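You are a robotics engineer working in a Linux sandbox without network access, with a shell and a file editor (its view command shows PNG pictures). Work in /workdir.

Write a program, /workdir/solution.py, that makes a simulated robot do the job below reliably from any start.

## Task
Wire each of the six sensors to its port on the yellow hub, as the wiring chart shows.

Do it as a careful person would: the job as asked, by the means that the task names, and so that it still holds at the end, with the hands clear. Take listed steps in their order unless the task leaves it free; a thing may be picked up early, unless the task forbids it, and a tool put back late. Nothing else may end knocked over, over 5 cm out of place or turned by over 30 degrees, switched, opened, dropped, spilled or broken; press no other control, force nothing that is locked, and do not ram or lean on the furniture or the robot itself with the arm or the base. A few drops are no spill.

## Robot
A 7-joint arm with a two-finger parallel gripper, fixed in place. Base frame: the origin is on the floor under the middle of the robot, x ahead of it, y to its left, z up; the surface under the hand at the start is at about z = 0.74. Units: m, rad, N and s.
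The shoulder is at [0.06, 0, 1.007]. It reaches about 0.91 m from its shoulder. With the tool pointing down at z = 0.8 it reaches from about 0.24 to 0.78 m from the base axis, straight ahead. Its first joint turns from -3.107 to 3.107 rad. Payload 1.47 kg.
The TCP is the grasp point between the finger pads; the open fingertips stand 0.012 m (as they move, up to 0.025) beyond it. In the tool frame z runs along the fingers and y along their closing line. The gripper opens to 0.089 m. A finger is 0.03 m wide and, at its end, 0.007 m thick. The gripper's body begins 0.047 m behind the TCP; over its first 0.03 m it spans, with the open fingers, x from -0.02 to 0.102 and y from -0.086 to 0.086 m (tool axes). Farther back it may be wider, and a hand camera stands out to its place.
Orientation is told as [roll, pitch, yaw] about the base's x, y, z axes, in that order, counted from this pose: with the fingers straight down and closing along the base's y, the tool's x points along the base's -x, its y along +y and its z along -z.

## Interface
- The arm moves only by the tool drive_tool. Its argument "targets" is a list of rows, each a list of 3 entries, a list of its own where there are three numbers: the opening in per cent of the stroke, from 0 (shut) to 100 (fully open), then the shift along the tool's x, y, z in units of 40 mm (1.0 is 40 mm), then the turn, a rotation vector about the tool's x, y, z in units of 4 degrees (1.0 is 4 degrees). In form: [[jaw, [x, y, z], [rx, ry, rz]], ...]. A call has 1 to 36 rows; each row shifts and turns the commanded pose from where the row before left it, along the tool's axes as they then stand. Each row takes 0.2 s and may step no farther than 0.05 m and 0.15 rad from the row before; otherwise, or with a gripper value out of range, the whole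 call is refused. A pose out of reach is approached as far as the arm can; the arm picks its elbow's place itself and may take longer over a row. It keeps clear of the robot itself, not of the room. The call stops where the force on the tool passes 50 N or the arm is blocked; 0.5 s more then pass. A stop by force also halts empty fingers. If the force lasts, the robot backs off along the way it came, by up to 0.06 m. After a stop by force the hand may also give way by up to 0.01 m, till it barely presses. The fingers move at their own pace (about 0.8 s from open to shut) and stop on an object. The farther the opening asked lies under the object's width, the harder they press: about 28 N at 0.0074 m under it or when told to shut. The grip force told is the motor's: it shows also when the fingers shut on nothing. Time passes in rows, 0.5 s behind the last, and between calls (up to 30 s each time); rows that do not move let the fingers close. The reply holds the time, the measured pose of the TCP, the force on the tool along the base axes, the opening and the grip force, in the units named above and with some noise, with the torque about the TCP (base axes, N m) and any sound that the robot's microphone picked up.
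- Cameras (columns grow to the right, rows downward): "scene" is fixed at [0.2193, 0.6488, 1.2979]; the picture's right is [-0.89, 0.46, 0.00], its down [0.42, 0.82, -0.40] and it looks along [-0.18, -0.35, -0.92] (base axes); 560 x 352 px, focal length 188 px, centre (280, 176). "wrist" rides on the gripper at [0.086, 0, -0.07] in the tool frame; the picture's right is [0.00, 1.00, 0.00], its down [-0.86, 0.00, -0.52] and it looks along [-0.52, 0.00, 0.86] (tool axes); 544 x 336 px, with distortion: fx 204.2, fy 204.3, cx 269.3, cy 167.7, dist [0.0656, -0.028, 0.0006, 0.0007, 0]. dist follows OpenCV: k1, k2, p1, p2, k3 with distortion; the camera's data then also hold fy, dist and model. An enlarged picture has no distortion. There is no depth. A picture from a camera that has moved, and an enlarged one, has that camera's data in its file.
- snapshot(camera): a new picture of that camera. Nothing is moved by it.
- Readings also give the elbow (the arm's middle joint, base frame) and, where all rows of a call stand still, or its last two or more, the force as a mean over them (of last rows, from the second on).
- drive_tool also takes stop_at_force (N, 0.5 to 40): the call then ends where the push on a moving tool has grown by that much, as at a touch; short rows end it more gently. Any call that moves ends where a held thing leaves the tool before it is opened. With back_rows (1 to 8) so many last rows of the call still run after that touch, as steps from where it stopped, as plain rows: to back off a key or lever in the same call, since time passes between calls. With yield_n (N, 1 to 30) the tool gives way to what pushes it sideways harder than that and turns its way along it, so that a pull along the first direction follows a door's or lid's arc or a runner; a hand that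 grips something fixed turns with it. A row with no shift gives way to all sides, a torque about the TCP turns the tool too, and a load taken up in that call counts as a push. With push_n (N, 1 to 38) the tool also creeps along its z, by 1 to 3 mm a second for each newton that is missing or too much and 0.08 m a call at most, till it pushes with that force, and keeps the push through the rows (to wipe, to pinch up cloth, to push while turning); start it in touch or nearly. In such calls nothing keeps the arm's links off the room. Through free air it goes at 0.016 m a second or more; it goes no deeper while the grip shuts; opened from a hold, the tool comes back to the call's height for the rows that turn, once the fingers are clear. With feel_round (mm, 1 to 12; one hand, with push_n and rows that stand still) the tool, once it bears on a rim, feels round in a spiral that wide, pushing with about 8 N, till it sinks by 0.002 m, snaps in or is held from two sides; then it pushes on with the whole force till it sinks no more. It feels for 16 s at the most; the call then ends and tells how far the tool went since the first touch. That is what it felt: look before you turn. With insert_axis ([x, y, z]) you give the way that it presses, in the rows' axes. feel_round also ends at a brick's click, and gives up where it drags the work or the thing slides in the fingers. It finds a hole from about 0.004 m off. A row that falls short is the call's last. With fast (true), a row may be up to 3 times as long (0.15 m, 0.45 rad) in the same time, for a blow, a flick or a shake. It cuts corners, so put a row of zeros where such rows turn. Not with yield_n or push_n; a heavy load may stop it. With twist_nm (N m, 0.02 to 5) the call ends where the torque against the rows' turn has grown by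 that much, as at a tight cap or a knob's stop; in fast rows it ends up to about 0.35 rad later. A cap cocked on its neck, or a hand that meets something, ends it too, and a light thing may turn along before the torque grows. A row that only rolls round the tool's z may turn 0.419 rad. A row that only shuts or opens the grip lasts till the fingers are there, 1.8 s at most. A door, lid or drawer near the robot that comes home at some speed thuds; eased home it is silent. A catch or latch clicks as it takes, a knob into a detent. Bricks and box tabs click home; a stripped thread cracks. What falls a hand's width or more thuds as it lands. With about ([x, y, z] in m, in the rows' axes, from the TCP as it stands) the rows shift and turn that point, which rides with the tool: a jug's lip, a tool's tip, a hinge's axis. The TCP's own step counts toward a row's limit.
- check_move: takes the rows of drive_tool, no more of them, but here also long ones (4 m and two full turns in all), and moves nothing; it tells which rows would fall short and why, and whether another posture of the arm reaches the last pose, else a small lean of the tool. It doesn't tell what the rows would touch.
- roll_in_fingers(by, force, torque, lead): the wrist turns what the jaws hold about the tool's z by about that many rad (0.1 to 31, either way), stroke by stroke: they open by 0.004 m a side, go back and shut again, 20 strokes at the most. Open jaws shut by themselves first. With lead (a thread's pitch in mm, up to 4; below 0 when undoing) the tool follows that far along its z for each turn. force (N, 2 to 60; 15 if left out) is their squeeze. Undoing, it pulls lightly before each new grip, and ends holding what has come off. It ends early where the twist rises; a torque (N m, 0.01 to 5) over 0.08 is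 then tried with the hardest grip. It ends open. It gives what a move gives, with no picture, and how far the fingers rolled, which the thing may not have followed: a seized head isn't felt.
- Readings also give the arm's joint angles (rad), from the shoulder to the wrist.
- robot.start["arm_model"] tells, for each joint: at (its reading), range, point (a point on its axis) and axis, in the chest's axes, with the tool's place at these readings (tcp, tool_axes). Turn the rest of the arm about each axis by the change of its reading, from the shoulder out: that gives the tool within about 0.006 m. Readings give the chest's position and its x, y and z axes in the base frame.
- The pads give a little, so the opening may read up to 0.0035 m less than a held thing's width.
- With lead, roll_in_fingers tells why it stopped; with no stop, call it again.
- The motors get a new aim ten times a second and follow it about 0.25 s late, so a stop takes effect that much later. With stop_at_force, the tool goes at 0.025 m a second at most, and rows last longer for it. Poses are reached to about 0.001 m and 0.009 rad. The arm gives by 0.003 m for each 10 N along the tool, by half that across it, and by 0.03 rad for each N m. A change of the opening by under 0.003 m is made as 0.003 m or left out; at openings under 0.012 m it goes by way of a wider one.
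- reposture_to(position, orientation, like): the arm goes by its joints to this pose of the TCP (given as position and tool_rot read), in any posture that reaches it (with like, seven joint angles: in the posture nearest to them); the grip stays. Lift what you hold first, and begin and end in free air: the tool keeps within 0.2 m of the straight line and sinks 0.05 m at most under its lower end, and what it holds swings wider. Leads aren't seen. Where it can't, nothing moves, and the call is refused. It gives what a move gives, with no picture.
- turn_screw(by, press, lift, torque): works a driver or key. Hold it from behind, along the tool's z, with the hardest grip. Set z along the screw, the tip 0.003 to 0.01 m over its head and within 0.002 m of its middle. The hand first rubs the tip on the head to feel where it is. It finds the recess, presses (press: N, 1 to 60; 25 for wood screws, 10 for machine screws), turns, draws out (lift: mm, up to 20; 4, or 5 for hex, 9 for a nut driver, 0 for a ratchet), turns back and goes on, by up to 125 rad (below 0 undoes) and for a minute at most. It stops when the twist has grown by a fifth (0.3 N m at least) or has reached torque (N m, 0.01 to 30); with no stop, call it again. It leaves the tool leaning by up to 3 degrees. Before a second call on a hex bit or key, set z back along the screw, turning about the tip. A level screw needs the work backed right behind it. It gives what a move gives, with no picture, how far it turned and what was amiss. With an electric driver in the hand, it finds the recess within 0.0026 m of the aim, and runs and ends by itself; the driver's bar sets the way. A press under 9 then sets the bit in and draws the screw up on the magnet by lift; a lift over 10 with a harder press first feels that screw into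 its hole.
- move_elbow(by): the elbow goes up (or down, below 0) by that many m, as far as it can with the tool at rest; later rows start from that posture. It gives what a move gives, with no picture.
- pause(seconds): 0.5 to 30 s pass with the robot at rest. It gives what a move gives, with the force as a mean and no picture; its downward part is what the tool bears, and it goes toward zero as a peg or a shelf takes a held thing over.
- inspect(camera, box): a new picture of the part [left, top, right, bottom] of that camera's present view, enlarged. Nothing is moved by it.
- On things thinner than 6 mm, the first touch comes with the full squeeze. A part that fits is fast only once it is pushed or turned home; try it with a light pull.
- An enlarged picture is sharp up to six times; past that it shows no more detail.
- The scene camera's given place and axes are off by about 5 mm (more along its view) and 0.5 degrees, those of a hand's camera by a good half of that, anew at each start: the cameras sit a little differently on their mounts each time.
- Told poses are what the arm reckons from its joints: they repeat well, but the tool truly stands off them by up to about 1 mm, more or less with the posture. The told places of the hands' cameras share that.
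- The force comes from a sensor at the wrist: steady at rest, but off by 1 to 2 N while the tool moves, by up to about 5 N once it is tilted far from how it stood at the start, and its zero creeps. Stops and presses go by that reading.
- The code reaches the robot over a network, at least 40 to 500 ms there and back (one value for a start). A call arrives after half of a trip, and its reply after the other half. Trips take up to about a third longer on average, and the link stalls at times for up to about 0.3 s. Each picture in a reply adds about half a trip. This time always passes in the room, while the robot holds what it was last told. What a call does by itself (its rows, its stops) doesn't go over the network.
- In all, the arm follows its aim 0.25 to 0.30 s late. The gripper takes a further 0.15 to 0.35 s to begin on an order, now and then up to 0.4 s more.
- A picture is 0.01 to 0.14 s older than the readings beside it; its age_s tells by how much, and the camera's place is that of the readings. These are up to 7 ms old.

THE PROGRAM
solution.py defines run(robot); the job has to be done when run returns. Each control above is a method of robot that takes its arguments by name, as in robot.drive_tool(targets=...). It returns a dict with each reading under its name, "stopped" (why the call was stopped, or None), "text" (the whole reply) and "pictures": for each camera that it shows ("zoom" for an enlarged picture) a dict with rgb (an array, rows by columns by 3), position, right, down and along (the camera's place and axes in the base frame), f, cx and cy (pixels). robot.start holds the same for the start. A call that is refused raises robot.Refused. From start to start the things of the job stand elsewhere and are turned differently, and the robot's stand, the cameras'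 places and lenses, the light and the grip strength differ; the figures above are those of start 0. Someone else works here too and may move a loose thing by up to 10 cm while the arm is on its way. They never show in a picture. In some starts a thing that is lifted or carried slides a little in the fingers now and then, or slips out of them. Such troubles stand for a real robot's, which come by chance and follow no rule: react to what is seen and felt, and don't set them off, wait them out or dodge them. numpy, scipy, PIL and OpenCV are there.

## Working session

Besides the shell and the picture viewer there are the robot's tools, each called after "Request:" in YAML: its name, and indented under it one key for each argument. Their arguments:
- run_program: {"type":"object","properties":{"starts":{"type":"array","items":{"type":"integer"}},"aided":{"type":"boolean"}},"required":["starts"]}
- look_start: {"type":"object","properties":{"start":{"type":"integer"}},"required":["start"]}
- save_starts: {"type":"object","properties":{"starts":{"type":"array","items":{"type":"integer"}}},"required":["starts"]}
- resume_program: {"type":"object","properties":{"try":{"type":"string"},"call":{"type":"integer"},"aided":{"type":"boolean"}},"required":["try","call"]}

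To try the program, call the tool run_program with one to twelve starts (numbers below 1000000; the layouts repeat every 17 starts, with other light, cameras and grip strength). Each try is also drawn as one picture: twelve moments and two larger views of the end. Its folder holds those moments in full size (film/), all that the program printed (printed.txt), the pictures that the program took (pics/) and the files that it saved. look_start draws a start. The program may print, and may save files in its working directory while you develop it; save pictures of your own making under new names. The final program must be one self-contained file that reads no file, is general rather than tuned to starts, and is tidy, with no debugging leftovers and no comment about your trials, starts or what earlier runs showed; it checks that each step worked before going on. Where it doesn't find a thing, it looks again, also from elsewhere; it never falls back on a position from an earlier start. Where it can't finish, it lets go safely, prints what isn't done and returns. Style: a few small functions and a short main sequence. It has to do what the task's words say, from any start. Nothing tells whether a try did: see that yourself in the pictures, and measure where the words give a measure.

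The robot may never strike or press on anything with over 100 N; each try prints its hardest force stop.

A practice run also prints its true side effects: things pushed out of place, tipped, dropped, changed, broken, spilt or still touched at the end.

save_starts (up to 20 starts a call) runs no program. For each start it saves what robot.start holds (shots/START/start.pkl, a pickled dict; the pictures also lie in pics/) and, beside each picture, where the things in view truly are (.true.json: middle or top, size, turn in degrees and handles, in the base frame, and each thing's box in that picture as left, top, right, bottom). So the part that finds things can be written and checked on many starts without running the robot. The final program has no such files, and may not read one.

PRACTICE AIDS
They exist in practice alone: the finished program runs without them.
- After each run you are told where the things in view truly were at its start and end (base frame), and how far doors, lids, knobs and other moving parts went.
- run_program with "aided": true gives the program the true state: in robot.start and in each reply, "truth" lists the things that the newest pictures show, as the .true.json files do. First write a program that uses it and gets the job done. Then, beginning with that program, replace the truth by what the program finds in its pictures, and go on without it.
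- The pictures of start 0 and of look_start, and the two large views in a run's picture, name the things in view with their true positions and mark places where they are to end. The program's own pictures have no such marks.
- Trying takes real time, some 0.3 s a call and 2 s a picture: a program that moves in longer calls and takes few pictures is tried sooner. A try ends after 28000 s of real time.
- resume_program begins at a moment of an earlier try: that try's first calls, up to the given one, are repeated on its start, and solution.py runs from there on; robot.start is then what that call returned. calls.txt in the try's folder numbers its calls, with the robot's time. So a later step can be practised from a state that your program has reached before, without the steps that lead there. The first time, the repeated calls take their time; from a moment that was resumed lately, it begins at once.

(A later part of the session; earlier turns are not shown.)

```bash
cd /workdir && cat src/l_job.py src/k_act.py
```

```text
# ---------------------------------------------------------------- the steps of the job

TAIL = CORD_LENGTH + 0.035


def plug_in(bench, scene, lead, grasp, socket, partner):
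    """Take a plug and put it into a socket; gives the places where its lead should then lie."""
    arm, balls = bench.arm, scene.without(lead, bench.seated.get(partner)).obstacles(SOCKETS[socket], 1)
    anchor = cord_root(bench.seated[partner]) if partner in bench.seated else None
    held = take(bench, scene, lead, grasp)
    if norm(SOCKETS - grasp.plug(PIN_TIP)).min() < 12 * MM and grasp.plug.R[2, 2] > 0.95:
        arm.shift(0.02 * EZ, step=4 * MM, stop_at_force=30)
    wall = best_wall(arm, balls, held, socket, anchor)
    first = plug_over(socket, 0, 0) @ held.inverse() if wall is None else roll_path(held, wall)[0][0]
    here, over, places = arm.pose, upright(first.p, 0.15, first.R), [SOCKETS[socket], SOCKETS[partner]]
    if anchor is None:
        spot = landing_spot(balls, [first.p, plug_over(socket, 0, HOME).p], partner)
        lift_free(arm, lead.cord[-1 if grasp.plug is lead.plugs[0] else 0], TAIL, over.R)
        bench.rest = arm.within_reach(upright([LANE, spot[1] - 0.2 * np.sign(spot[1])], 0.028, over.R))
        land(arm, spot, TAIL, over)
        places.append(spot)
    else:
        poses = [here.moved(-0.04 * here.R[:, 2]), upright(here.p, 0.15, here.R), over]
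        carry(arm, *tethered(poses, anchor, max(TETHER - 0.015, norm(here.p - anchor) - 0.02)))
    if wall is not None:
        held = roll_upright(arm, measure_held(bench, held), wall)
    heading = best_heading(arm, balls, held, socket, partner)
    above = plug_over(socket, heading, 0.055) @ held.inverse()
    carry(arm, *tethered([arm.pose.moved(EZ * max(0, above.p[2] - arm.pose.p[2])), above], anchor, TETHER))
    push_in(bench, held, socket, heading)
    return np.array(places)


def lay_plug(bench, scene, lead, grasp):
    """Take a loose lead by a plug and lay it flat on the free table."""
    arm, far_end = bench.arm, lead.cord[-1 if grasp.plug is lead.plugs[0] else 0]
    start, finish = best_lane(scene.without(lead).obstacles(np.zeros(3), 1), TAIL, far_end)
    goal = laid_flat(take(bench, scene, lead, grasp), finish, start - finish)
    lift_free(arm, far_end, TAIL, goal.R)
    bench.rest = goal
    land(arm, start, TAIL, goal.moved(0.01 * EZ))
    arm.move(goal, stop_at_force=3)
    let_go(bench)


def straighten(bench, scene, lead, grasp, socket, partner):
    """Pull a half wired lead straight by its loose plug, and lay that flat; gives the places where it should then lie."""
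    arm, anchor = bench.arm, bench.seated[partner].p
    finish = drawn_end(scene.without(lead).obstacles(anchor, 1), anchor, lead.cord[-1], SOCKETS[socket])
    way = unit((finish - anchor) * [1, 1, 0])
    goal = laid_flat(take(bench, scene, lead, grasp), finish, -way)
    here, height = arm.pose, 0.06 if lead.cord[-1, 0] < -0.07 else 0.15
    poses = [here.moved(-0.03 * here.R[:, 2]), upright(here.p, max(height, here.p[2] + 0.03), here.R), upright(finish, height, goal.R)]
    carry(arm, *tethered(poses, anchor, max(DRAWN - 0.08, norm(here.p - anchor) - 0.02)), goal.moved(0.01 * EZ - 0.06 * way))
    bench.rest = None
    arm.move(goal.moved(6 * MM * EZ + 0.025 * way), step=3 * MM, stop_at_force=5)
    PROBE(arm, anchor)
    arm.move(goal.moved(way * ((arm.pose.p - goal.p) @ way - 0.012)), stop_at_force=4)
    let_go(bench)
    bench.straightened.append(partner)
    return np.array([anchor, SOCKETS[socket], finish])


def lay_out(bench, scene, lead, grasp):
    """Pinch a loose lead's cord and lay it flat on the free table."""
    arm, lengths = bench.arm, np.array([grasp.index, len(lead.cord) - 1 - grasp.index]) * CORD_STEP
    end, tail = lengths.argmax(), lengths.max() + 0.035
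    start, finish = best_lane(scene.without(lead).obstacles(np.zeros(3), 1), tail, lead.cord[-end])
    trailing = np.sign((lead.cord[grasp.index + 4 * end - 2] - lead.cord[grasp.index]) @ grasp.hand.R[:, 0])
    goal = Pose(finish + 0.047 * EZ, axes_from(-EZ, trailing * (start - finish)))
    take(bench, scene, lead, grasp)
    lift_free(arm, lead.cord[-end], tail, goal.R)
    bench.rest = arm.within_reach(goal)
    land(arm, start, tail, goal)
    let_go(bench)


def bring_over(bench, scene, lead, grasp, socket, partner):
    """Pinch the cord of a half wired lead and lay its loose end on the free table; gives the places where it should then lie."""
    arm, anchor = bench.arm, bench.seated[partner].p
    tether, tail = grasp.index * CORD_STEP - 0.015, (len(lead.cord) - grasp.index) * CORD_STEP + 0.03
    finish = drawn_end(scene.without(lead).obstacles(anchor, 1), anchor, lead.cord[-1] * [0, 1, 0], SOCKETS[socket])
    trailing = np.sign((lead.cord[grasp.index + 2] - lead.cord[grasp.index]) @ grasp.hand.R[:, 0])
    spot = np.array([-0.21, anchor[1] + 0.6 * (finish[1] - anchor[1]), 0.047])
    goal = tethered([Pose(spot, axes_from(-EZ, trailing * (spot - anchor)))], anchor, tether)[0]
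    take(bench, scene, lead, grasp)
    lift_free(arm, lead.cord[-1], tail, goal.R, anchor, tether)
    bench.rest = goal
    land(arm, finish, tail, goal, anchor, tether)
    let_go(bench)
    return np.array([anchor, SOCKETS[socket], goal.p, finish])


def pull_aside(bench, scene, lead, grasp):
    """Draw a wired lead's cord off the sockets, to the robot's side."""
    arm = bench.arm
    take(bench, scene, lead, grasp)
    here = arm.pose
    arm.move(*arm.route(upright(here.p, max(here.p[2], 0.125), here.R), upright([-0.09, here.p[1]], 0.11, here.R)), stop_at_force=4)
    let_go(bench)


# ---------------------------------------------------------------- choosing the next step

class Step:
    """An action that begins with a grasp on a lead, and what it costs."""

    def __init__(self, action, lead, grasp, *sockets):
        self.action, self.lead, self.grasp, self.sockets = action, lead, grasp, sockets
        self.cost = grasp.cost


def cheapest(steps):
    return min(steps, key=lambda step: step.cost, default=Step(None, None, NO_GRASP))


def lead_balls(lead):
    return Scene([], lead.plugs, [lead]).obstacles(np.zeros(3), 1)


def cover(scene, lead):
    """How many other leads lie on a lead."""
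    own, count = lead_balls(lead), 0
    for other in scene.leads:
        balls = lead_balls(other)
        i, j = np.nonzero(cdist(own[:, :2], balls[:, :2]) < own[:, 3:4] + balls[:, 3] + MM)
        count += other is not lead and (balls[j, 2] > own[i, 2]).any()
    return count


def on_socket(balls, socket):
    return ((norm(balls[:, :2] - SOCKETS[socket, :2]) < balls[:, 3] + 7.5 * MM) & (balls[:, 2] < TOP + 0.05)).any()


def in_the_way(balls, pair):
    """How much some balls lie on a pair of sockets, or where the lead between them is to run."""
    low, high = np.sort(SOCKETS[list(pair), 1])
    between = (balls[:, 0] < 0.01) & (balls[:, 1] > low - 0.03) & (balls[:, 1] < high + 0.03)
    return 0.3 * between.sum() + 10 * any(on_socket(balls, socket) for socket in pair)


def mistrust(bench, places, action):
    """A cost for each of some places, by how often an action that began there has failed."""
    failures = np.reshape([place for name, place in bench.failures if name == action.__name__], (-1, 3))
    return 1.5 * (cdist(np.reshape(places, (-1, 3)), failures) < 0.025).sum(1)


def is_loose(bench, lead):
    return not any(plug in bench.seated.values() for plug in lead.plugs)


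def by_plug(bench, scene, lead, plug, action, *sockets):
    """The step that does an action with the grasp on a plug that suits it."""
    step = Step(action, lead, (plug_grasp if action is plug_in else side_grasp)(bench.arm, scene, lead, plug), *sockets)
    under_fittings = box_distance(plug_balls(plug)[:, :3], FITTINGS[:2]).min() < 6 * MM
    near_boot = lead.clarity[norm(lead.cord - plug(BOOT_END)) < 0.03].mean()
    step.cost += mistrust(bench, plug.p, action)[0] + 1.5 * under_fittings + (action is plug_in) * 2 * max(0, 0.5 - near_boot)
    return step


def laying_out(bench, scene, lead):
    """The best step that takes a loose lead to the free table, by a plug or by its cord."""
    steps = [by_plug(bench, scene, lead, plug, lay_plug) for plug in lead.plugs]
    for step in steps:
        step.cost += 2
    if cheapest(steps).cost > 2.8:
        from_end = np.minimum(np.arange(len(lead.cord)), np.arange(len(lead.cord))[::-1])
        wish = 2.8 + 0.03 * np.abs(from_end - 12) + mistrust(bench, lead.cord, lay_out)
        steps.append(Step(lay_out, lead, cord_grasp(bench.arm, scene, lead, wish)))
    return cheapest(steps)


def bringing_over(bench, scene, lead, socket, partner):
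    index = np.arange(len(lead.cord))
    wish = np.where(index < 20, np.inf, 2.5 + 0.002 * (index - 52) ** 2) + mistrust(bench, lead.cord, bring_over)
    return Step(bring_over, lead, cord_grasp(bench.arm, scene, lead, wish), socket, partner)


def clearing(bench, scene, step):
    """The step itself, or one that frees its socket if another lead lies on it."""
    for lead in scene.leads if step.action is plug_in else ():
        if lead is not step.lead and on_socket(lead_balls(lead), step.sockets[0]):
            if is_loose(bench, lead):
                return laying_out(bench, scene, lead)
            wish = 30 * norm(lead.cord - SOCKETS[step.sockets[0]]) + mistrust(bench, lead.cord, pull_aside)
            return Step(pull_aside, lead, cord_grasp(bench.arm, scene, lead, wish))
    return step


def finish_lead(bench, scene, socket, partner):
    """The best step for the loose end of the lead that is in the partner socket."""
    lead = next((lead for lead in scene.leads if bench.seated[partner] in lead.plugs), None)
    if lead is None:
        return cheapest([])
    lead.begin_at(bench.seated[partner])
    steps = []
    if len(lead.plugs) == 2 and lead.plugs[1] not in bench.seated.values() and lead.clarity.mean() > 0.45:
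        steps = [by_plug(bench, scene, lead, lead.plugs[1], action, socket, partner) for action in (plug_in, straighten)]
        steps[1].cost += 1 + bench.straightened.count(partner)
    if cheapest(steps).cost > 2.5:
        steps.append(bringing_over(bench, scene, lead, socket, partner))
    return cheapest(steps)


def begin_lead(bench, scene, pairs):
    """The best step for the loose lead that is best taken next."""
    loose, options = [lead for lead in scene.leads if pairs and is_loose(bench, lead)], []
    for lead in loose:
        others = np.vstack([lead_balls(other) for other in loose if other is not lead] + [np.zeros((0, 5))])
        costs = [in_the_way(others, pair) + 4 * (norm(np.subtract(*SOCKETS[list(pair)])) < 0.15) + 5 * abs(SOCKETS[pair[0], 1])
                 for pair in pairs]
        on_board = min(3.0, 0.2 * (lead.cord[:, 0] < 0.015).sum())
        doubt = 3 * (len(lead.plugs) < 2) + 4 * max(0, 0.5 - lead.clarity.mean())
        options.append((min(costs) + 2 * cover(scene, lead) + doubt - on_board, lead, pairs[np.argmin(costs)]))
    best = cheapest([])
    for cost, lead, (sensor, port) in sorted(options, key=lambda option: option[0]):
        if cost < best.cost - 0.5:
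            step = cheapest([by_plug(bench, scene, lead, plug, plug_in, port, sensor) for plug in lead.plugs])
            if step.cost > 2:
                step = cheapest([step, laying_out(bench, scene, lead)])
            step.cost += cost
            best = cheapest([best, step])
    return best


def choose_step(bench, scene):
    halves = [(a, b) for pair in bench.wiring for a, b in (pair, pair[::-1]) if b in bench.seated and a not in bench.seated]
    step = cheapest([finish_lead(bench, scene, *half) for half in halves])
    if step.cost == np.inf and (not halves or len(scene.views) == 2 * len(STANDPOINTS)):
        step = begin_lead(bench, scene, [pair for pair in bench.wiring if not set(pair) & set(bench.seated)])
    freeing = clearing(bench, scene, step)
    return freeing if freeing.cost < 6 else step


def next_step(bench, scene):
    """Do what brings the job on; gives the places to look at afterwards, or None for the whole bench."""
    step = choose_step(bench, scene)
    if step.cost == np.inf:
        raise Setback("nothing is seen that can be taken")
    grasp = step.grasp
    bench.failures.append((step.action.__name__, step.lead.cord[grasp.index] if grasp.plug is None else grasp.plug.p))
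    places = step.action(bench, scene, step.lead, grasp, *step.sockets)
    bench.failures.pop()
    return places if sum(socket in bench.seated for socket in step.sockets) == 1 else None


def wire_up(bench, views):
    """Step by step, till a look at the whole bench shows all plugs home."""
    for _ in range(60):
        scene = bench.scene_in(views)
        if len(bench.seated) == len(SOCKETS):
            return
        try:
            interest = next_step(bench, scene)
        except Setback as setback:
            print("Looking again:", setback)
            put_down(bench)
            interest = None
        views = bench.look_round(interest)


# ---------------------------------------------------------------- taking hold

def close_looks(bench, hover, target):
    """Two views of a target, the second from the pose above the grasp."""
    arm, views = bench.arm, []
    asides = [hover.moved(side * 0.05 * hover.R[:, 1] + 0.02 * EZ) for side in (1, -1)]
    asides = [pose for pose in asides if arm.reaches(pose)]
    for pose in sorted(asides, key=lambda pose: -pose.p[0])[:1] + [hover]:
        if not arm.travel(pose, 0 if views else CLEAR):
            raise Setback("the hand was stopped on its way")
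        views.append(bench.eyes.look_at(target, 3))
    return views


def cord_shift(bench, views, lead, index):
    """How far a piece of cord lies from where it was traced."""
    piece = lead.cord[max(0, index - 3):index + 4]
    frame = axes_from(piece[-1] - piece[0], EZ)
    shifts = grid(np.arange(-6, 6.1, 0.5), np.arange(-6, 6.1, 0.5), [0]) * MM @ frame.T
    field = CordField(views, stack([solid_depth(view, ()) for view in views]), bench.white, lead.colour)
    merit = field((shifts[:, None] + piece).reshape(-1, 3)).reshape(len(shifts), -1).mean(1)
    if merit.max() < 0.1:
        raise Setback("the cord is not where it was")
    good = merit > merit.max() - 0.1
    return shifts[good][norm(shifts[good]).argmin()]


def take(bench, scene, lead, grasp):
    """Look closely, go down and close on a plug or a cord; gives its pose in the hand."""
    arm, hand = bench.arm, grasp.hand
    arm.jaw = grasp.opening
    target = lead.cord[grasp.index] if grasp.plug is None else grasp.plug([0, 0, -0.008])
    views = close_looks(bench, hand.moved(-0.06 * hand.R[:, 2]), target)
    if grasp.plug is None:
        shift = cord_shift(bench, views, lead, grasp.index)
        thing, hand = Pose(target + shift, hand.R), hand.moved(shift)
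    else:
        thing = refine_plug(grasp.plug, views, [p for p in scene.plugs if p is not grasp.plug])[0]
        if orange_share(thing, views) < 0.55 or norm(thing.p - grasp.plug.p) > 6 * MM:
            raise Setback("the plug is not where it was")
        yaw = turn_vector(thing.R @ grasp.plug.R.T) @ hand.R[:, 2]
        hand = hand.turned(hand.R[:, 2] * yaw, grasp.plug.p).moved(thing.p - grasp.plug.p)
    lowest = hand(box_outline(finger_boxes(grasp.opening)))[:, 2].min()
    hand = hand.moved(EZ * max(0, 0.4 * MM - lowest))
    if not arm.move(hand.moved(-0.05 * hand.R[:, 2]), hand, stop_at_force=6):
        short = -hand.local(arm.pose.p)[2]
        if short > 5 * MM:
            raise Setback("the fingers met something")
        arm.shift(hand.R[:, 2] * np.clip(short, 0, 2 * MM))
    arm.grip(0)
    bench.rest = arm.pose
    if abs(arm.opening - grasp.width) > 2.5 * MM:
        raise Setback("the fingers did not close on the thing")
    return arm.pose.inverse() @ thing


def let_go(bench):
    arm, bench.rest = bench.arm, None
    arm.grip(arm.opening + 10 * MM)
    arm.shift(-0.06 * arm.pose.R[:, 2])


# ---------------------------------------------------------------- carrying

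def carry(arm, *goals):
    """Move what is held through some poses, stopping if its cord pulls."""
    width = arm.opening
    done = arm.move(*arm.route(*goals), stop_at_force=7)
    if arm.opening < 0.6 * width:
        raise Setback("the thing slipped out")
    if not done:
        raise Setback("the cord caught")


def tethered(poses, anchor, tether):
    """Poses drawn in to where a cord from an anchor, if there is one, lets the hand go."""
    if anchor is None:
        return poses
    return [pose.moved(unit(anchor - pose.p) * max(0, norm(anchor - pose.p) - tether)) for pose in poses]


def lift_free(arm, end, tail, R, anchor=None, tether=0.0):
    """Lift what is held till the tail of its cord, which ends at a place, hangs free."""
    here = arm.pose
    poses = [upright(here.p, min(0.15, tail + 0.05), here.R), upright([min(end[0], 0.1), end[1]], tail + 0.11, R)]
    carry(arm, here.moved(-0.04 * here.R[:, 2]), *map(arm.within_reach, tethered(poses, anchor, tether)))


def land(arm, spot, tail, goal, anchor=None, tether=0.0):
    """Set the end of the hanging tail down at a spot, and pay the cord out on the way to a goal."""
    middle = upright(spot + 0.6 * (goal.p - spot), max(0.6 * tail, goal.p[2]), goal.R)
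    poses = tethered([upright(spot, tail + 0.11, goal.R), upright(spot, 0.78 * tail, goal.R), middle, goal], anchor, tether)
    carry(arm, *map(arm.within_reach, poses))


def put_down(bench):
    """After a setback: set down what is held at its place of rest, and take the hand clear."""
    arm, rest = bench.arm, bench.rest
    if rest is not None and arm.opening > 1.5 * MM:
        if norm(arm.pose.p - rest.p) > 5 * MM:
            height = min(0.12, max(arm.pose.p[2], rest.p[2] + 0.04) + 0.5 * norm((arm.pose.p - rest.p)[:2]))
            arm.travel(rest.moved(EZ * 0.045), height, stop_at_force=10)
            arm.shift(-0.043 * EZ, stop_at_force=3)
        let_go(bench)
    elif arm.pose.p[2] < CLEAR - 0.05:
        arm.grip(max(arm.jaw, 12 * MM))
        arm.shift(-0.05 * arm.pose.R[:, 2])
    bench.rest = None


# ---------------------------------------------------------------- putting a plug in

def roll_upright(arm, held, wall):
    """Roll the held plug in the fingers till its pin points down; gives its new pose in the hand."""
    hands, plugs = roll_path(held, wall)
    away = wall.R[:, 0]
    carry(arm, hands[0].moved(6 * MM * away + 0.04 * EZ), hands[0].moved(6 * MM * away))
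    turned = arm.move(*hands, stop_at_force=14)
    held = arm.pose.inverse() @ plugs[-1]
    arm.shift(5 * MM * away + 0.01 * EZ)
    if not turned:
        raise Setback("the plug did not turn")
    return held


def measure_held(bench, held):
    """The pose of the held plug in the hand, from a close view."""
    hand, by_boot = bench.arm.pose, bench.arm.opening < 11 * MM
    view = bench.eyes.look_at((hand @ held)([0, 0, -0.012]), 4)
    guess, fits = hand @ held, []
    belief = guess, hand.R, [0.002, 0.0005, 0.002, 0.3 if by_boot else 0.05, 0.3, 0.03]
    for roll, pitch in grid([0, -0.2, 0.2] if by_boot else [0], [0, -0.2, 0.2]):
        fits.append(fit_edges(guess.turned(hand.R @ [roll, pitch, 0], guess.p), [view], SEARCHES, belief))
    plug, found = max(fits, key=lambda fit: fit[1])
    if found < 0.35:
        raise Setback("the plug is not seen in the hand")
    return hand.inverse() @ plug


def line_up(bench, held, socket, heading):
    """Bring the held plug's pin just over a socket; gives the plug's pose in the hand."""
    for gap in (15 * MM, 4 * MM, 4 * MM, 4 * MM):
        carry(bench.arm, plug_over(socket, heading, gap) @ held.inverse())
        before, held = held, measure_held(bench, held)
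        if norm(before(PIN_TIP) - held(PIN_TIP)) < MM and gap < 5 * MM:
            break
    return held


def press(arm, ready):
    """Press straight down from a pose, harder and harder, and ease off again; True if it clicked."""
    arm.move(ready)
    idle, clicked, sent = arm.force[2], False, 0.0
    while not clicked and arm.force[2] - idle < 24 and sent < 0.04 and ready.p[2] - arm.pose.p[2] < 0.015:
        arm.move(ready.moved(EZ * (arm.pose.p[2] - ready.p[2] - 5 * MM)), step=2.5 * MM)
        clicked, sent = "snap" in arm.reply["text"], sent + 5 * MM
    arm.shift(EZ * max(0, arm.force[2] - idle) * 0.5 * MM)
    return clicked


def push_in(bench, held, socket, heading):
    """Push the held plug into a socket till it clicks."""
    arm = bench.arm
    for _ in range(3):
        held = line_up(bench, held, socket, heading)
        ready = plug_over(socket, heading, 3 * MM) @ held.inverse()
        if press(arm, ready):
            bench.seated[socket] = plug_over(socket, heading, HOME)
            return let_go(bench)
        carry(arm, ready.moved(0.01 * EZ))
    raise Setback("the plug did not click in")
```

```bash
cd /workdir && cat src/h_plan.py src/j_bench.py src/c_arm.py
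```

```text
# ---------------------------------------------------------------- choosing grasps

PLUG_BALLS = np.array([[0, 0, 1, 7], [0, 0, -6, 7], [0, 0, -13, 7], [0, 0, -20, 7], [0, 0, -28, 3], [0, 0, -32.5, 3],
                       [9, 0, 0, 4.5], [13, 0, 0, 4.5], [17, 0, 0, 4]]) * MM
ROOM = np.vstack([BLOCKS, FITTINGS, TABLE - [0, 0, MM], FURNITURE])
BOOT_HOLD = PAD_HALF + 8.1 * MM


def plug_balls(plug):
    return np.c_[plug(PLUG_BALLS[:, :3]), PLUG_BALLS[:, 3]]


def box_outline(boxes):
    """Points on the edges and faces of boxes, closer together on small ones."""
    points = []
    for low, high in boxes:
        counts = np.clip(np.ceil((high - low) / (16 * MM)).astype(int) + 1, 2, 4)
        cells = grid(*[np.linspace(0, 1, count) for count in counts])
        points.append(low + cells[((cells == 0) | (cells == 1)).sum(1) >= 2] * (high - low))
    return np.vstack(points)


def room_clearance(places, turns, opening):
    """How far the hand stays from the fixed things at each of some poses."""
    points = (places[:, None] + box_outline(hand_boxes(opening)) @ turns.transpose(0, 2, 1)).astype(np.float32)
    near = [box for box in ROOM if (box[0] < points.max((0, 1)) + 0.01).all() and (box[1] > points.min((0, 1)) - 0.01).all()]
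    return box_distance(points, np.array(near, np.float32)).min(1)


def touched(places, turns, boxes, balls):
    """For each pose of the hand and each ball, how much the ball is in the way of some boxes on the hand (0 to 1)."""
    local = ((balls[None, :, :3] - places[:, None]) @ turns).astype(np.float32)
    return np.clip((balls[:, 3] + 1.5 * MM - box_distance(local, boxes.astype(np.float32))) / (3 * MM), 0, 1)


class Scene:
    """The plugs and leads that a round of views shows."""

    def __init__(self, views, plugs, leads):
        self.views, self.plugs, self.leads = views, plugs, leads

    def without(self, lead, kept=None):
        """The scene as it is once a lead has been taken up, but for one plug that may be kept."""
        plugs = [plug for plug in self.plugs if plug is kept or plug not in lead.plugs]
        return Scene(self.views, plugs, [other for other in self.leads if other is not lead])

    def obstacles(self, near, reach, without=None, skipped=()):
        """Balls for the plugs and cords round a place, with a weight that tells how bad it is to touch each."""
        balls = [np.c_[plug_balls(plug), np.full(len(PLUG_BALLS), 2.0)] for plug in self.plugs if plug is not without]
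        for lead in self.leads:
            sure = lead.sure > 0.1
            sure[list(skipped) if lead is without else []] = False
            balls.append(np.c_[lead.cord[sure], np.tile([CORD_RADIUS, 0.35], (sure.sum(), 1))])
        balls = np.vstack(balls + [np.zeros((0, 5))])
        return balls[norm(balls[:, :3] - near) < reach]


class Grasp:
    """A pose and an opening from which the fingers close on a plug, or on the cord at one of its points."""

    def __init__(self, cost, hand, opening, width, plug=None, index=None):
        self.cost, self.hand, self.opening, self.width, self.plug, self.index = cost, hand, opening, width, plug, index


NO_GRASP = Grasp(np.inf, None, 0, 0)


def best_hand(arm, hands, costs, opening, balls, foreign):
    """The cheapest of some poses of the hand that is in reach and free, with its cost."""
    places, turns = np.array([hand.p for hand in hands]), np.array([hand.R for hand in hands])
    lean = np.arccos(np.clip(-turns[:, 2, 2], -1, 1))
    costs = np.where(lean < 0.8, costs + 1.2 * lean ** 2, np.inf)
    free = np.isfinite(costs)
    if free.any():
        costs[free] = np.where(room_clearance(places[free], turns[free], opening) > 1.5 * MM, costs[free], np.inf)
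    free = np.nonzero(np.isfinite(costs))[0]
    jaws = np.array([[[-PAD_HALF, -opening / 2, -45 * MM], [PAD_HALF, opening / 2, TIP_Z]]])
    costs[free] += touched(places[free], turns[free], hand_boxes(opening), balls) @ balls[:, 4]
    costs[free] += touched(places[free], turns[free], jaws, foreign) @ foreign[:, 4]
    for k in np.argsort(costs)[:len(free)]:
        if costs[k] < 6 and arm.reaches(hands[k], hands[k].moved(-0.06 * hands[k].R[:, 2])):
            return costs[k], hands[k]
    return np.inf, None


def hand_on(thing, roll, pitch, held_at):
    """The hand turned against a thing from the straight hold, so that the thing's origin is at a place in the tool frame."""
    R = thing.R @ turn(EX * roll) @ DOWN @ turn(EY * pitch)
    return Pose(thing.p - R @ held_at, R)


def round_plug(scene, lead, plug):
    """The obstacles round a plug, its own cord by the boot counting little, and those that must not come between the jaws."""
    balls = scene.obstacles(plug.p, 0.17, plug)
    own = cdist(balls[:, :3], lead.cord[:9] if plug is lead.plugs[0] else lead.cord[-9:]).min(1) < 0.1 * MM
    balls[own, 4] = 0.15
    return balls, balls[~own]


def plug_grasp(arm, scene, lead, plug):
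    """The best grasp from which a plug can be put in: by its body if it stands, else by its boot."""
    from_above, obstacles = np.arctan2(-plug.R[2, 1], plug.R[2, 2]), round_plug(scene, lead, plug)
    grasps = [NO_GRASP]
    for opening in (15 * MM, 22 * MM):
        hands, costs = [], []
        for lean, pitch, depth in grid([0, -0.15, 0.15, -0.35, 0.35, -0.6, 0.6], np.linspace(-0.45, 0.45, 7), [8, 6.2, 5, 4, 3.2]):
            roll = wrap(from_above + lean)
            if abs(roll) < 1.95:
                hands.append(hand_on(plug, roll, pitch, [BOOT_HOLD, 0, TIP_Z - (depth - 13 * np.sin(pitch)) * MM]))
                shallow = np.maximum(6.2 - (TIP_Z - hands[-1].local(plug([[8 * MM, 0, 0], BOOT_END]))[:, 2]) / MM, 0)
                costs.append(0.3 + 2 * pitch ** 2 + shallow ** 2 @ [0.06, 0.05] + 0.3 * (opening < 0.02) + max(0, abs(roll) - 1.6))
        if hands:
            grasps.append(Grasp(*best_hand(arm, hands, np.array(costs), opening, *obstacles), opening, BOOT_WIDTH, plug))
    for opening in (21 * MM, 28 * MM) if plug.R[2, 2] > 0.4 else ():
        choices = grid([0, -0.25, 0.25], np.linspace(-0.45, 0.45, 7), [0, 8, -8], [12, 6])
        hands = [hand_on(plug, roll, pitch, [x * MM, 0, TIP_Z - depth * MM]) for roll, pitch, x, depth in choices]
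        costs = choices ** 2 @ [8, 2, 0.003, -0.004] + 0.58 + 0.3 * (opening < 0.025)
        grasps.append(Grasp(*best_hand(arm, hands, costs, opening, *obstacles), opening, BODY_WIDTH, plug))
    return min(grasps, key=lambda grasp: grasp.cost)


def side_grasp(arm, scene, lead, plug):
    """The best grasp across the body of a lying plug, good for laying it elsewhere."""
    hands, costs = [], []
    for side, roll, along, depth in grid([1, -1], [0, -0.3, 0.3], [-24, -18, -10], [6.2, 4, 11]) if abs(plug.R[2, 2]) < 0.85 else ():
        spot = Pose(plug(EZ * along * MM), axes_from(EZ, side * plug.R[:, 2]))
        hand = hand_on(spot, roll, 0, EZ * (TIP_Z - depth * MM))
        axis = hand.local(plug(np.outer(np.arange(-26, 6), EZ) * MM))
        gripped = ((np.abs(axis[:, 0]) < PAD_HALF) & (axis[:, 2] < TIP_Z - 3 * MM)).sum()
        if gripped > 8 and box_distance(hand.local(plug(PLUG_BALLS[6:, :3])), finger_boxes(BODY_WIDTH)).min() > 4.5 * MM:
            hands.append(hand)
            costs.append(0.05 * max(0, 18 - gripped) + 0.3 * (depth < 5) + 0.1 * (1 - hand.R[0, 0]))
    grasps = [Grasp(*best_hand(arm, hands, np.array(costs) + extra, opening, *round_plug(scene, lead, plug)), opening, BODY_WIDTH, plug)
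              for opening, extra in ((26 * MM, 0), (20 * MM, 0.3)) if hands]
    return min([NO_GRASP] + grasps, key=lambda grasp: grasp.cost)


def cord_grasp(arm, scene, lead, wish):
    """The best pinch on a cord; wish gives a cost for each of its points."""
    best, opening = NO_GRASP, 16 * MM
    wish = wish + 3 * np.clip(0.5 - lead.sure, 0, 1) + 0.3 * np.clip(6 - box_distance(lead.cord, SOLIDS) / MM, 0, 4)
    for k in sorted(range(4, len(lead.cord) - 4, 2), key=lambda k: wish[k]):
        along = unit(lead.cord[k + 2] - lead.cord[k - 2])
        if wish[k] + 0.2 > best.cost or abs(along[2]) > 0.75 or lead.sure[k] < 0.25:
            continue
        hands, costs = [], []
        for side, roll, pitch, depth in grid([1, -1], [0, -0.3, 0.3], [0, -0.3, 0.3, -0.6, 0.6], [7, 4, 2, 1]):
            spot = Pose(lead.cord[k], axes_from(EZ, side * along))
            hands.append(hand_on(spot, roll, pitch, [-np.sign(pitch) * 11 * MM * (depth < 5), 0, TIP_Z - depth * MM]))
            costs.append(wish[k] + along[2] ** 2 + 0.06 * max(0, 5 - depth) ** 2)
        balls = scene.obstacles(lead.cord[k], 0.17)
        foreign = scene.obstacles(lead.cord[k], 0.06, lead, range(max(0, k - 5), min(len(lead.cord), k + 6)))
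        grasp = Grasp(*best_hand(arm, hands, np.array(costs), opening, balls, foreign), opening, 2 * CORD_RADIUS, index=k)
        best = min(best, grasp, key=lambda g: g.cost)
    return best


# ---------------------------------------------------------------- choosing places

# Points on the top edges of the board's walls, with x pointing away from the wall.
WALLS = ([Pose([20 * MM, y * MM, TOP], np.eye(3)) for y in np.r_[-100:101:20, (SENSORS[:, 1:2] / MM + [-14, 14]).ravel()]]
         + [Pose([-50 * MM, y * MM, TOP], turn(EZ * np.pi)) for y in range(-100, 101, 20)]
         + [Pose([-12 * MM, side * 302 * MM, TOP], turn(EZ * side * np.pi / 2)) for side in (1, -1)])
PIN_BALL, PIN_RADIUS = 32.5 * MM, 2.7 * MM
TETHER = 0.265
DRAWN = 0.36
LANE = -0.165


def cord_root(plug):
    """Where the cord has left a plug's boot and is free to bend."""
    return plug([35 * MM, 0, 0])


def stretch(plug, anchor):
    """How much of the tether it takes to join a plug to an anchor."""
    way = anchor - cord_root(plug)
    return norm(way) + 8 * MM * angle_between(plug.R[:, 0], way)


def brushed(plugs, balls):
    """How much each ball is in the way of a plug that goes through some poses (0 to 1)."""
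    own = np.vstack([plug_balls(plug) for plug in plugs])
    gaps = cdist(balls[:, :3], own[:, :3]) - own[:, 3] - balls[:, 3:4]
    return np.clip((1.5 * MM - gaps.min(1)) / (3 * MM), 0, 1)


def path_cost(hands, plugs, opening, balls):
    """How bad it is to take the hand and the plug in it through some poses."""
    places, turns = np.array([hand.p for hand in hands]), np.array([hand.R for hand in hands])
    if room_clearance(places, turns, opening).min() < MM:
        return np.inf
    balls = balls[norm(balls[:, :3] - places[0]) < 0.2]
    return (touched(places, turns, hand_boxes(opening), balls).max(0) + 2 * brushed(plugs, balls)) @ balls[:, 4]


def held_roll(held):
    """How far a held plug's pin is turned about the boot, away from along the fingers."""
    return np.arctan2(held.R[2, 1], -held.R[2, 2])


def roll_path(held, wall):
    """Poses of the hand and the plug that turn the pin down against a wall."""
    roll = held_roll(held)
    start = max(0.45, np.pi / 2 - abs(roll))

    def plug_at(rise, slope):
        depth = np.interp(rise, [0.45, 1.0], [11, 4.5]) * MM
        place = [PIN_RADIUS + PIN_BALL * np.cos(rise), 0, PIN_BALL * np.sin(rise) - depth]
        return wall @ Pose(place, axes_from([np.cos(slope), 0, np.sin(slope)], -np.sign(roll) * EY))

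    rises, slopes = np.linspace(start, np.pi / 2, 9), np.linspace(start, np.pi / 2 - abs(roll), 9)
    return [plug_at(rise, slope) @ held.inverse() for rise, slope in zip(rises, slopes)], [plug_at(rise, rise) for rise in rises]


def best_wall(arm, balls, held, socket, anchor):
    """The freest piece of wall near a socket at which to turn the held plug; None if its pin points down already."""
    if abs(held_roll(held)) < 0.3:
        return None
    costs = []
    for wall in WALLS:
        hands, plugs = (poses[::2] for poses in roll_path(held, wall))
        above = [[pose.moved(EZ * rise) for pose in (poses[0], poses[-1]) for rise in (0.02, 0.04)] for poses in (hands, plugs)]
        costs.append(6 * norm(wall.p - SOCKETS[socket]) + path_cost(hands + above[0], plugs + above[1], BOOT_WIDTH, balls))
        if anchor is not None:
            costs[-1] += 300 * max(0, max(stretch(plug, anchor) for plug in plugs) - TETHER + 0.02)
    for k in np.argsort(costs):
        if costs[k] < 15 and arm.reaches(*roll_path(held, WALLS[k])[0][::8]):
            return WALLS[k]
    raise Setback("there is no free wall to turn the plug at")


def plug_over(socket, heading, gap):
    """An upright plug with its pin's tip so far above a socket; at heading 0 its boot points at the robot."""
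    return Pose(SOCKETS[socket] - PIN_TIP + gap * EZ, turn(EZ * (np.pi + heading)))


def best_heading(arm, balls, held, socket, partner):
    """The way for a plug's boot to point: to the robot's side, a little to the other end, and clear of the rest."""
    wish = np.sign(SOCKETS[socket, 1] - SOCKETS[partner, 1]) * (0.15 if socket < 6 else 0.45)
    wish *= norm(SOCKETS[socket] - SOCKETS[partner]) > 0.15
    headings, costs = wish + np.arange(-6, 7) * 0.15, []
    for heading in headings:
        plugs = [plug_over(socket, heading, gap) for gap in (HOME, 5 * MM, 25 * MM)]
        hands = [plug @ held.inverse() for plug in plugs]
        costs.append(3 * (heading - wish) ** 2 + path_cost(hands, plugs, 18 * MM, balls) if arm.reaches(hands[0]) else np.inf)
    return headings[np.argmin(costs)]


def crowding(places, balls, reach):
    """How much lies within some reach of each place, seen from above."""
    return np.clip(1 - cdist(places[:, :2], balls[:, :2]) / reach, 0, 1) @ balls[:, 4]


def landing_spot(balls, stops, partner):
    """A free place on the robot's side for a loose plug, from which its cord just reaches some stops."""
    spots = grid(LANE + np.array([-0.03, -0.015, 0]), np.arange(-0.4, 0.41, 0.02), [0])
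    slack = cdist(spots, stops).max(1) - 0.35
    costs = crowding(spots, balls, 0.08) + (slack / 0.03) ** 2 + 5 * norm(spots - SOCKETS[partner]) + 10 * np.abs(spots[:, 0] - LANE + 0.015)
    return spots[costs.argmin()]


def drawn_end(balls, anchor, loose, socket):
    """A free place on the robot's side at which a cord ends that is drawn out straight from its seated plug."""
    ends = anchor * [1, 1, 0] + [[x, side * np.sqrt(DRAWN ** 2 - x ** 2), 0] for x in (-0.16, -0.18, -0.2) for side in (1, -1)]
    costs = sum(crowding(loose + (ends - loose) * share, balls, 0.06) for share in np.linspace(0.3, 1.1, 4))
    costs += 10 * norm(ends - loose) + 2 * norm(ends - socket) + 10 * np.abs(ends[:, 0] + 0.18)
    return ends[(costs + 100 * np.maximum(np.abs(ends[:, 1]) - 0.41, 0)).argmin()]


def laid_flat(held, place, way):
    """The pose of the hand that lays the held plug on the table at a place, as flat as may be, its boot pointing some way."""
    turns = [axes_from(side * np.cross(way, EZ), way * [1, 1, 0]) @ held.R.T for side in (1, -1)]
    lean, heading = split_tilt(min(turns, key=lambda R: R[2, 2]))
    hand = Pose(np.zeros(3), join_tilt(unit(lean) * min(norm(lean), 0.5), heading))
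    lowest = hand(np.vstack([held(PLUG_SKIN), box_outline(finger_boxes(0.025))]))[:, 2].min()
    return hand.moved((place - hand(held.p)) * [1, 1, 0] + EZ * (MM - lowest))


def best_lane(balls, tail, near):
    """Start and end of a free stretch of table on the robot's side along which to lay a cord's tail."""
    lanes = grid(LANE + np.array([-0.02, 0, 0.02]), np.arange(-0.42, 0.43, 0.03), [1, -1])
    starts = lanes * [1, 1, 0]
    ends = starts + np.outer(lanes[:, 2], EY) * 0.9 * tail
    costs = sum(crowding(starts + (ends - starts) * share, balls, 0.08) for share in np.linspace(0, 1, 5))
    costs += 2 * norm(starts - near) + 10 * np.abs(starts[:, 0] - LANE) + 100 * np.maximum(np.abs(ends[:, 1]) - 0.38, 0)
    return starts[costs.argmin()], ends[costs.argmin()]


# ---------------------------------------------------------------- looking at the bench

CLEAR = 0.17
# Places for the camera, each with the x at which it looks and the pitch of the hand.
STANDPOINTS = np.array([(0, y, 0.03, 0.45) for y in (-0.33, -0.11, 0.11, 0.33)]
                       + [(0.18, y, 0.16, 0.45) for y in (-0.37, -0.19, 0, 0.19, 0.37)]
                       + [(-0.06, y, -0.135, 0.1) for y in (-0.24, 0, 0.24)]
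                       + [(-0.15, y, -0.145, 0.25) for y in (-0.36, -0.12, 0.12, 0.36)])


class Bench:
    """The arm and its camera at the board, and what is known of the job."""

    def __init__(self, robot):
        self.robot, self.arm = robot, Arm(robot)
        self.eyes = Eyes(robot, self.arm)
        self.white, self.wiring = None, []
        self.seated, self.failures, self.straightened = {}, [], []
        self.rest = None

    def stand_at(self, eye, spin=0.0, pitch=0.45, roll=0.0):
        """Bring the camera to a place, or as near to it as the arm reaches."""
        outward = unit((eye - self.arm.frame.inverse().p) * [1, 1, 0])
        for shift, more_spin, more_pitch in grid(sorted(np.arange(-0.25, 0.15, 0.025), key=abs), [0, 0.5, -0.5], [0, 0.2, -0.2]):
            R = turn(EZ * (np.pi + spin + more_spin)) @ DOWN @ turn(EY * (pitch + more_pitch)) @ turn(EX * roll)
            pose = Pose(eye + shift * outward - R @ self.eyes.seat.p, R)
            if self.arm.reaches(pose):
                self.arm.travel(pose, CLEAR)
                return self.arm.raise_elbow()

    def look_round(self, interest=None):
        """Views from all standpoints, or from those that show some places of interest."""
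        left = [stand for stand in STANDPOINTS if interest is None
                or ((np.abs(interest[:, 0] - stand[2]) < 0.14) & (np.abs(interest[:, 1] - stand[1]) < 0.28)).any()]
        self.arm.jaw, views = FULL_OPENING, []
        while left:
            x, y, aim, pitch = left.pop(norm(np.array(left)[:, :2] - self.arm.pose.p[:2]).argmin())
            self.stand_at(np.array([x, y, 0.29]), pitch=pitch)
            views += [self.eyes.look_at([aim, np.clip(y + side, -0.32, 0.32), 0], 1.7) for side in (-0.13, 0.13)]
        return views

    def settle_in(self):
        """Find the board and how the camera sits on the hand; gives the views taken for that."""
        self.arm.frame = find_board(View(self.robot.start["pictures"]["scene"]))[0]
        self.arm.jaw = FULL_OPENING
        self.stand_at(np.array([0.1, 0, 0.38]), pitch=0.3)
        self.arm.frame = find_board(self.eyes.look_at([0.05, 0, 0], 1.05).placed(ORIGIN, ORIGIN))[0]
        views = []
        for side in (-1, 1):
            self.stand_at(np.array([0.06, 0.1 * side, 0.28]), 1.3 * side, -0.1, -0.25 * side)
            views += [self.eyes.look_at([0.03, side * y, 0.03], 2.2) for y in (0.07, -0.06)]
        views += self.look_round(HOLES)
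        self.arm.frame, self.eyes.mount = calibrate(views, self.arm.frame)
        self.white = label_white(views)
        return views

    def learn_wiring(self, board_views):
        for eye, spin in (([0.02, 0, 0.42], 3.0), ([-0.03, 0.05, 0.46], -2.9), ([0, -0.05, 0.38], 2.8)):
            self.stand_at(np.array(eye), spin, -0.8)
            try:
                self.wiring = read_chart(self.eyes.look_at(CHART([0, -0.14, 0]), 1.1), board_views)
                return
            except Setback as setback:
                print("Looking again:", setback)
        raise Setback("the chart could not be read")

    def check_seated(self, views):
        """Note how the seated plugs are turned now, and forget those that are no longer home."""
        for socket, plug in list(self.seated.items()):
            seen, others = views_of(views, plug.p), [other for other in self.seated.values() if other is not plug]
            if len(seen) >= 2:
                eyes, rays = outline_rays(seen, plug.p, 110, others)
                turned = [plug_over(socket, heading, HOME) for heading in np.arange(-np.pi, np.pi, 0.07)]
                plug = self.seated[socket] = max(turned, key=lambda t: np.exp(-(silhouette(t, eyes, rays)[0] / MM) ** 2).sum())
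                if orange_share(plug, seen) < 0.4 or refine_plug(plug, seen, others)[0].p[2] > plug.p[2] + 2.5 * MM:
                    del self.seated[socket]

    def scene_in(self, views):
        """What some views show; a plug that is home in the wrong socket counts as loose."""
        self.check_seated(views)
        known = list(self.seated.values())
        plugs = known + find_plugs(views, known)
        scene = Scene(views, plugs, find_leads(views, self.white, plugs))
        for lead in scene.leads:
            pair = tuple(sorted((socket for socket, plug in self.seated.items() if plug in lead.plugs), reverse=True))
            if len(pair) == 2 and pair not in self.wiring and lead.clarity.mean() > 0.6:
                del self.seated[pair[0]]
        return scene


# ---------------------------------------------------------------- the arm

class Setback(Exception):
    """A step did not work; the scene has to be looked at anew."""


class Kinematics:
    """Joint model of the arm, used to keep to poses that it reaches with its elbow up."""

    FREE = [0, 1, 3, 4, 5, 6]

    def __init__(self, start):
        model, chest = start["arm_model"], np.array(start["chest position"])
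        self.at = np.array(model["at"])
        self.points = np.array(model["point"]) + chest
        self.axes = unit(model["axis"])
        self.tool = Pose(model["tcp"] + chest, Rotation.from_matrix(np.array(model["tool_axes"]).T).as_matrix())

    def forward(self, joints):
        R, t, points, axes = np.eye(3), np.zeros(3), [], []
        for point, axis, angle in zip(self.points, self.axes, joints - self.at):
            points.append(R @ point + t)
            axes.append(R @ axis)
            Q = turn(axis * angle)
            t, R = t + R @ (point - Q @ point), R @ Q
        return Pose(t, R) @ self.tool, np.array(points), np.array(axes)

    def solve(self, goal, joints):
        joints = np.array(joints, float)
        for _ in range(30):
            pose, points, axes = self.forward(joints)
            error = np.r_[goal.p - pose.p, 0.3 * cv2.Rodrigues(goal.R @ pose.R.T)[0].ravel()]
            if norm(error) < 3e-4:
                return joints
            J = np.vstack([np.cross(axes, pose.p - points).T, 0.3 * axes.T])[:, self.FREE]
            step = J.T @ np.linalg.solve(J @ J.T + 1e-4 * np.eye(6), error)
            joints[self.FREE] += step * min(1, 0.5 / np.abs(step).max())
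        return None

    def posture(self, goal):
        """Elbow-up joint angles for a pose, or None where there are no comfortable ones."""
        wrist = goal.p - 0.25 * goal.R[:, 2] - self.points[0]
        heading = np.arctan2(wrist[1], wrist[0])
        if norm(wrist) > 0.8:
            return None
        roll = wrap(heading - split_tilt(goal.R)[1] + np.pi)
        joints = self.solve(goal, [heading, 0.4, 0, 1.6, 0, 1.2, roll])
        if joints is None:
            return None
        joints[6] = wrap(joints[6])
        return joints if self.comfortable(joints) else None

    @staticmethod
    def comfortable(joints):
        return 0.6 < joints[3] < 3.0 and abs(joints[4]) < 2.2 and 0.15 < joints[5] < 2.7


def split_tilt(R):
    """A tool orientation as a level turn vector (its lean) and a heading about the vertical."""
    lean = unit(np.cross(-EZ, R[:, 2])) * angle_between(-EZ, R[:, 2])
    upright = turn(-lean) @ R @ DOWN
    return lean, np.arctan2(upright[1, 0], upright[0, 0])


def join_tilt(lean, heading):
    return turn(lean) @ turn(EZ * heading) @ DOWN


def upright(place, height, R):
    """The hand with its fingers straight down at a height over a place, heading as some axes do."""
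    return Pose([place[0], place[1], height], join_tilt(np.zeros(3), split_tilt(R)[1]))


class Arm:
    """Moves the tool along poses given in a working frame."""

    def __init__(self, robot):
        self.robot, self.frame = robot, ORIGIN
        self.model = Kinematics(robot.start)
        self.note(robot.start)
        self.jaw = min(self.opening, FULL_OPENING)

    def note(self, reply):
        self.reply = reply
        self.told = Pose(reply["position"], Rotation.from_euler("xyz", reply["tool_rot"]).as_matrix() @ DOWN)
        self.joints = np.array(reply["joint angles"])
        self.opening = reply["opening"]
        self.force = np.array(reply["ft_force"])
        return reply

    @property
    def pose(self):
        return self.frame.inverse() @ self.told

    def posture(self, pose):
        return self.model.posture(self.frame @ pose)

    def reaches(self, *poses):
        return all(self.posture(pose) is not None for pose in poses)

    def within_reach(self, pose):
        """The pose, or the nearest one at its height that the arm reaches."""
        outward = unit((pose.p - self.frame.local(self.model.points[0])) * [1, 1, 0])
        shifts = sorted(np.arange(-0.3, 0.2, 0.02), key=abs)
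        return next((near for near in (pose.moved(shift * outward) for shift in shifts) if self.reaches(near)), pose)

    def rows(self, poses, step):
        rows, last, jaw = [], self.pose, 100 * self.jaw / FULL_OPENING
        for pose in poses:
            spin, shift = turn_vector(last.R.T @ pose.R), pose.p - last.p
            count = int(max(1, np.ceil(norm(shift) / step), np.ceil(norm(spin) / 0.145)))
            for k in range(count):
                R = last.R @ turn(spin * k / count)
                rows.append([jaw, (shift @ R / count / 0.04).tolist(), (spin / count / np.radians(4)).tolist()])
            last = pose
        return rows

    def drive(self, rows, **options):
        """Run rows; True if they all ran."""
        for k in range(0, len(rows), 36):
            if self.note(self.robot.drive_tool(targets=rows[k:k + 36], **options))["stopped"]:
                return False
        return True

    def move(self, *poses, step=0.045, **options):
        return self.drive(self.rows(poses, step), **options)

    def shift(self, vector, **options):
        return self.move(self.pose.moved(vector), **options)

    def grip(self, opening):
        self.jaw = float(np.clip(opening, 0, FULL_OPENING))
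        self.move(self.pose)

    def route(self, *goals):
        """Poses from here through the goals that turn the way round that the last joint allows."""
        poses, start, roll = [], self.pose, self.joints[6]
        for goal in goals:
            (lean0, heading0), (lean1, heading1) = split_tilt(start.R), split_tilt(goal.R)
            sweep, end = wrap(heading1 - heading0), self.posture(goal)
            if end is not None and (abs(sweep) > 0.1 or norm((goal.p - start.p)[:2]) > 0.08):
                sweep += 2 * np.pi * np.round((roll - end[6] - sweep) / (2 * np.pi))
            count = int(max(1, np.ceil(np.hypot(sweep, norm(lean1 - lean0)) / 0.135), np.ceil(norm(goal.p - start.p) / 0.045)))
            poses += [Pose(start.p + (goal.p - start.p) * s, join_tilt(lean0 + (lean1 - lean0) * s, heading0 + sweep * s))
                      for s in np.arange(1, count + 1) / count]
            start, roll = goal, roll - sweep + (0 if end is None else wrap(end[6] - roll + sweep))
        return poses

    def travel(self, goal, height, **options):
        """Go to a pose by way of the given height."""
        goals = [pose.moved(EZ * (height - pose.p[2])) for pose in (self.pose, goal) if pose.p[2] < height - MM]
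        return self.move(*self.route(*goals, goal), **options)

    def raise_elbow(self):
        if abs(self.joints[2]) > 0.45:
            self.note(self.robot.move_elbow(by=0.2))
```

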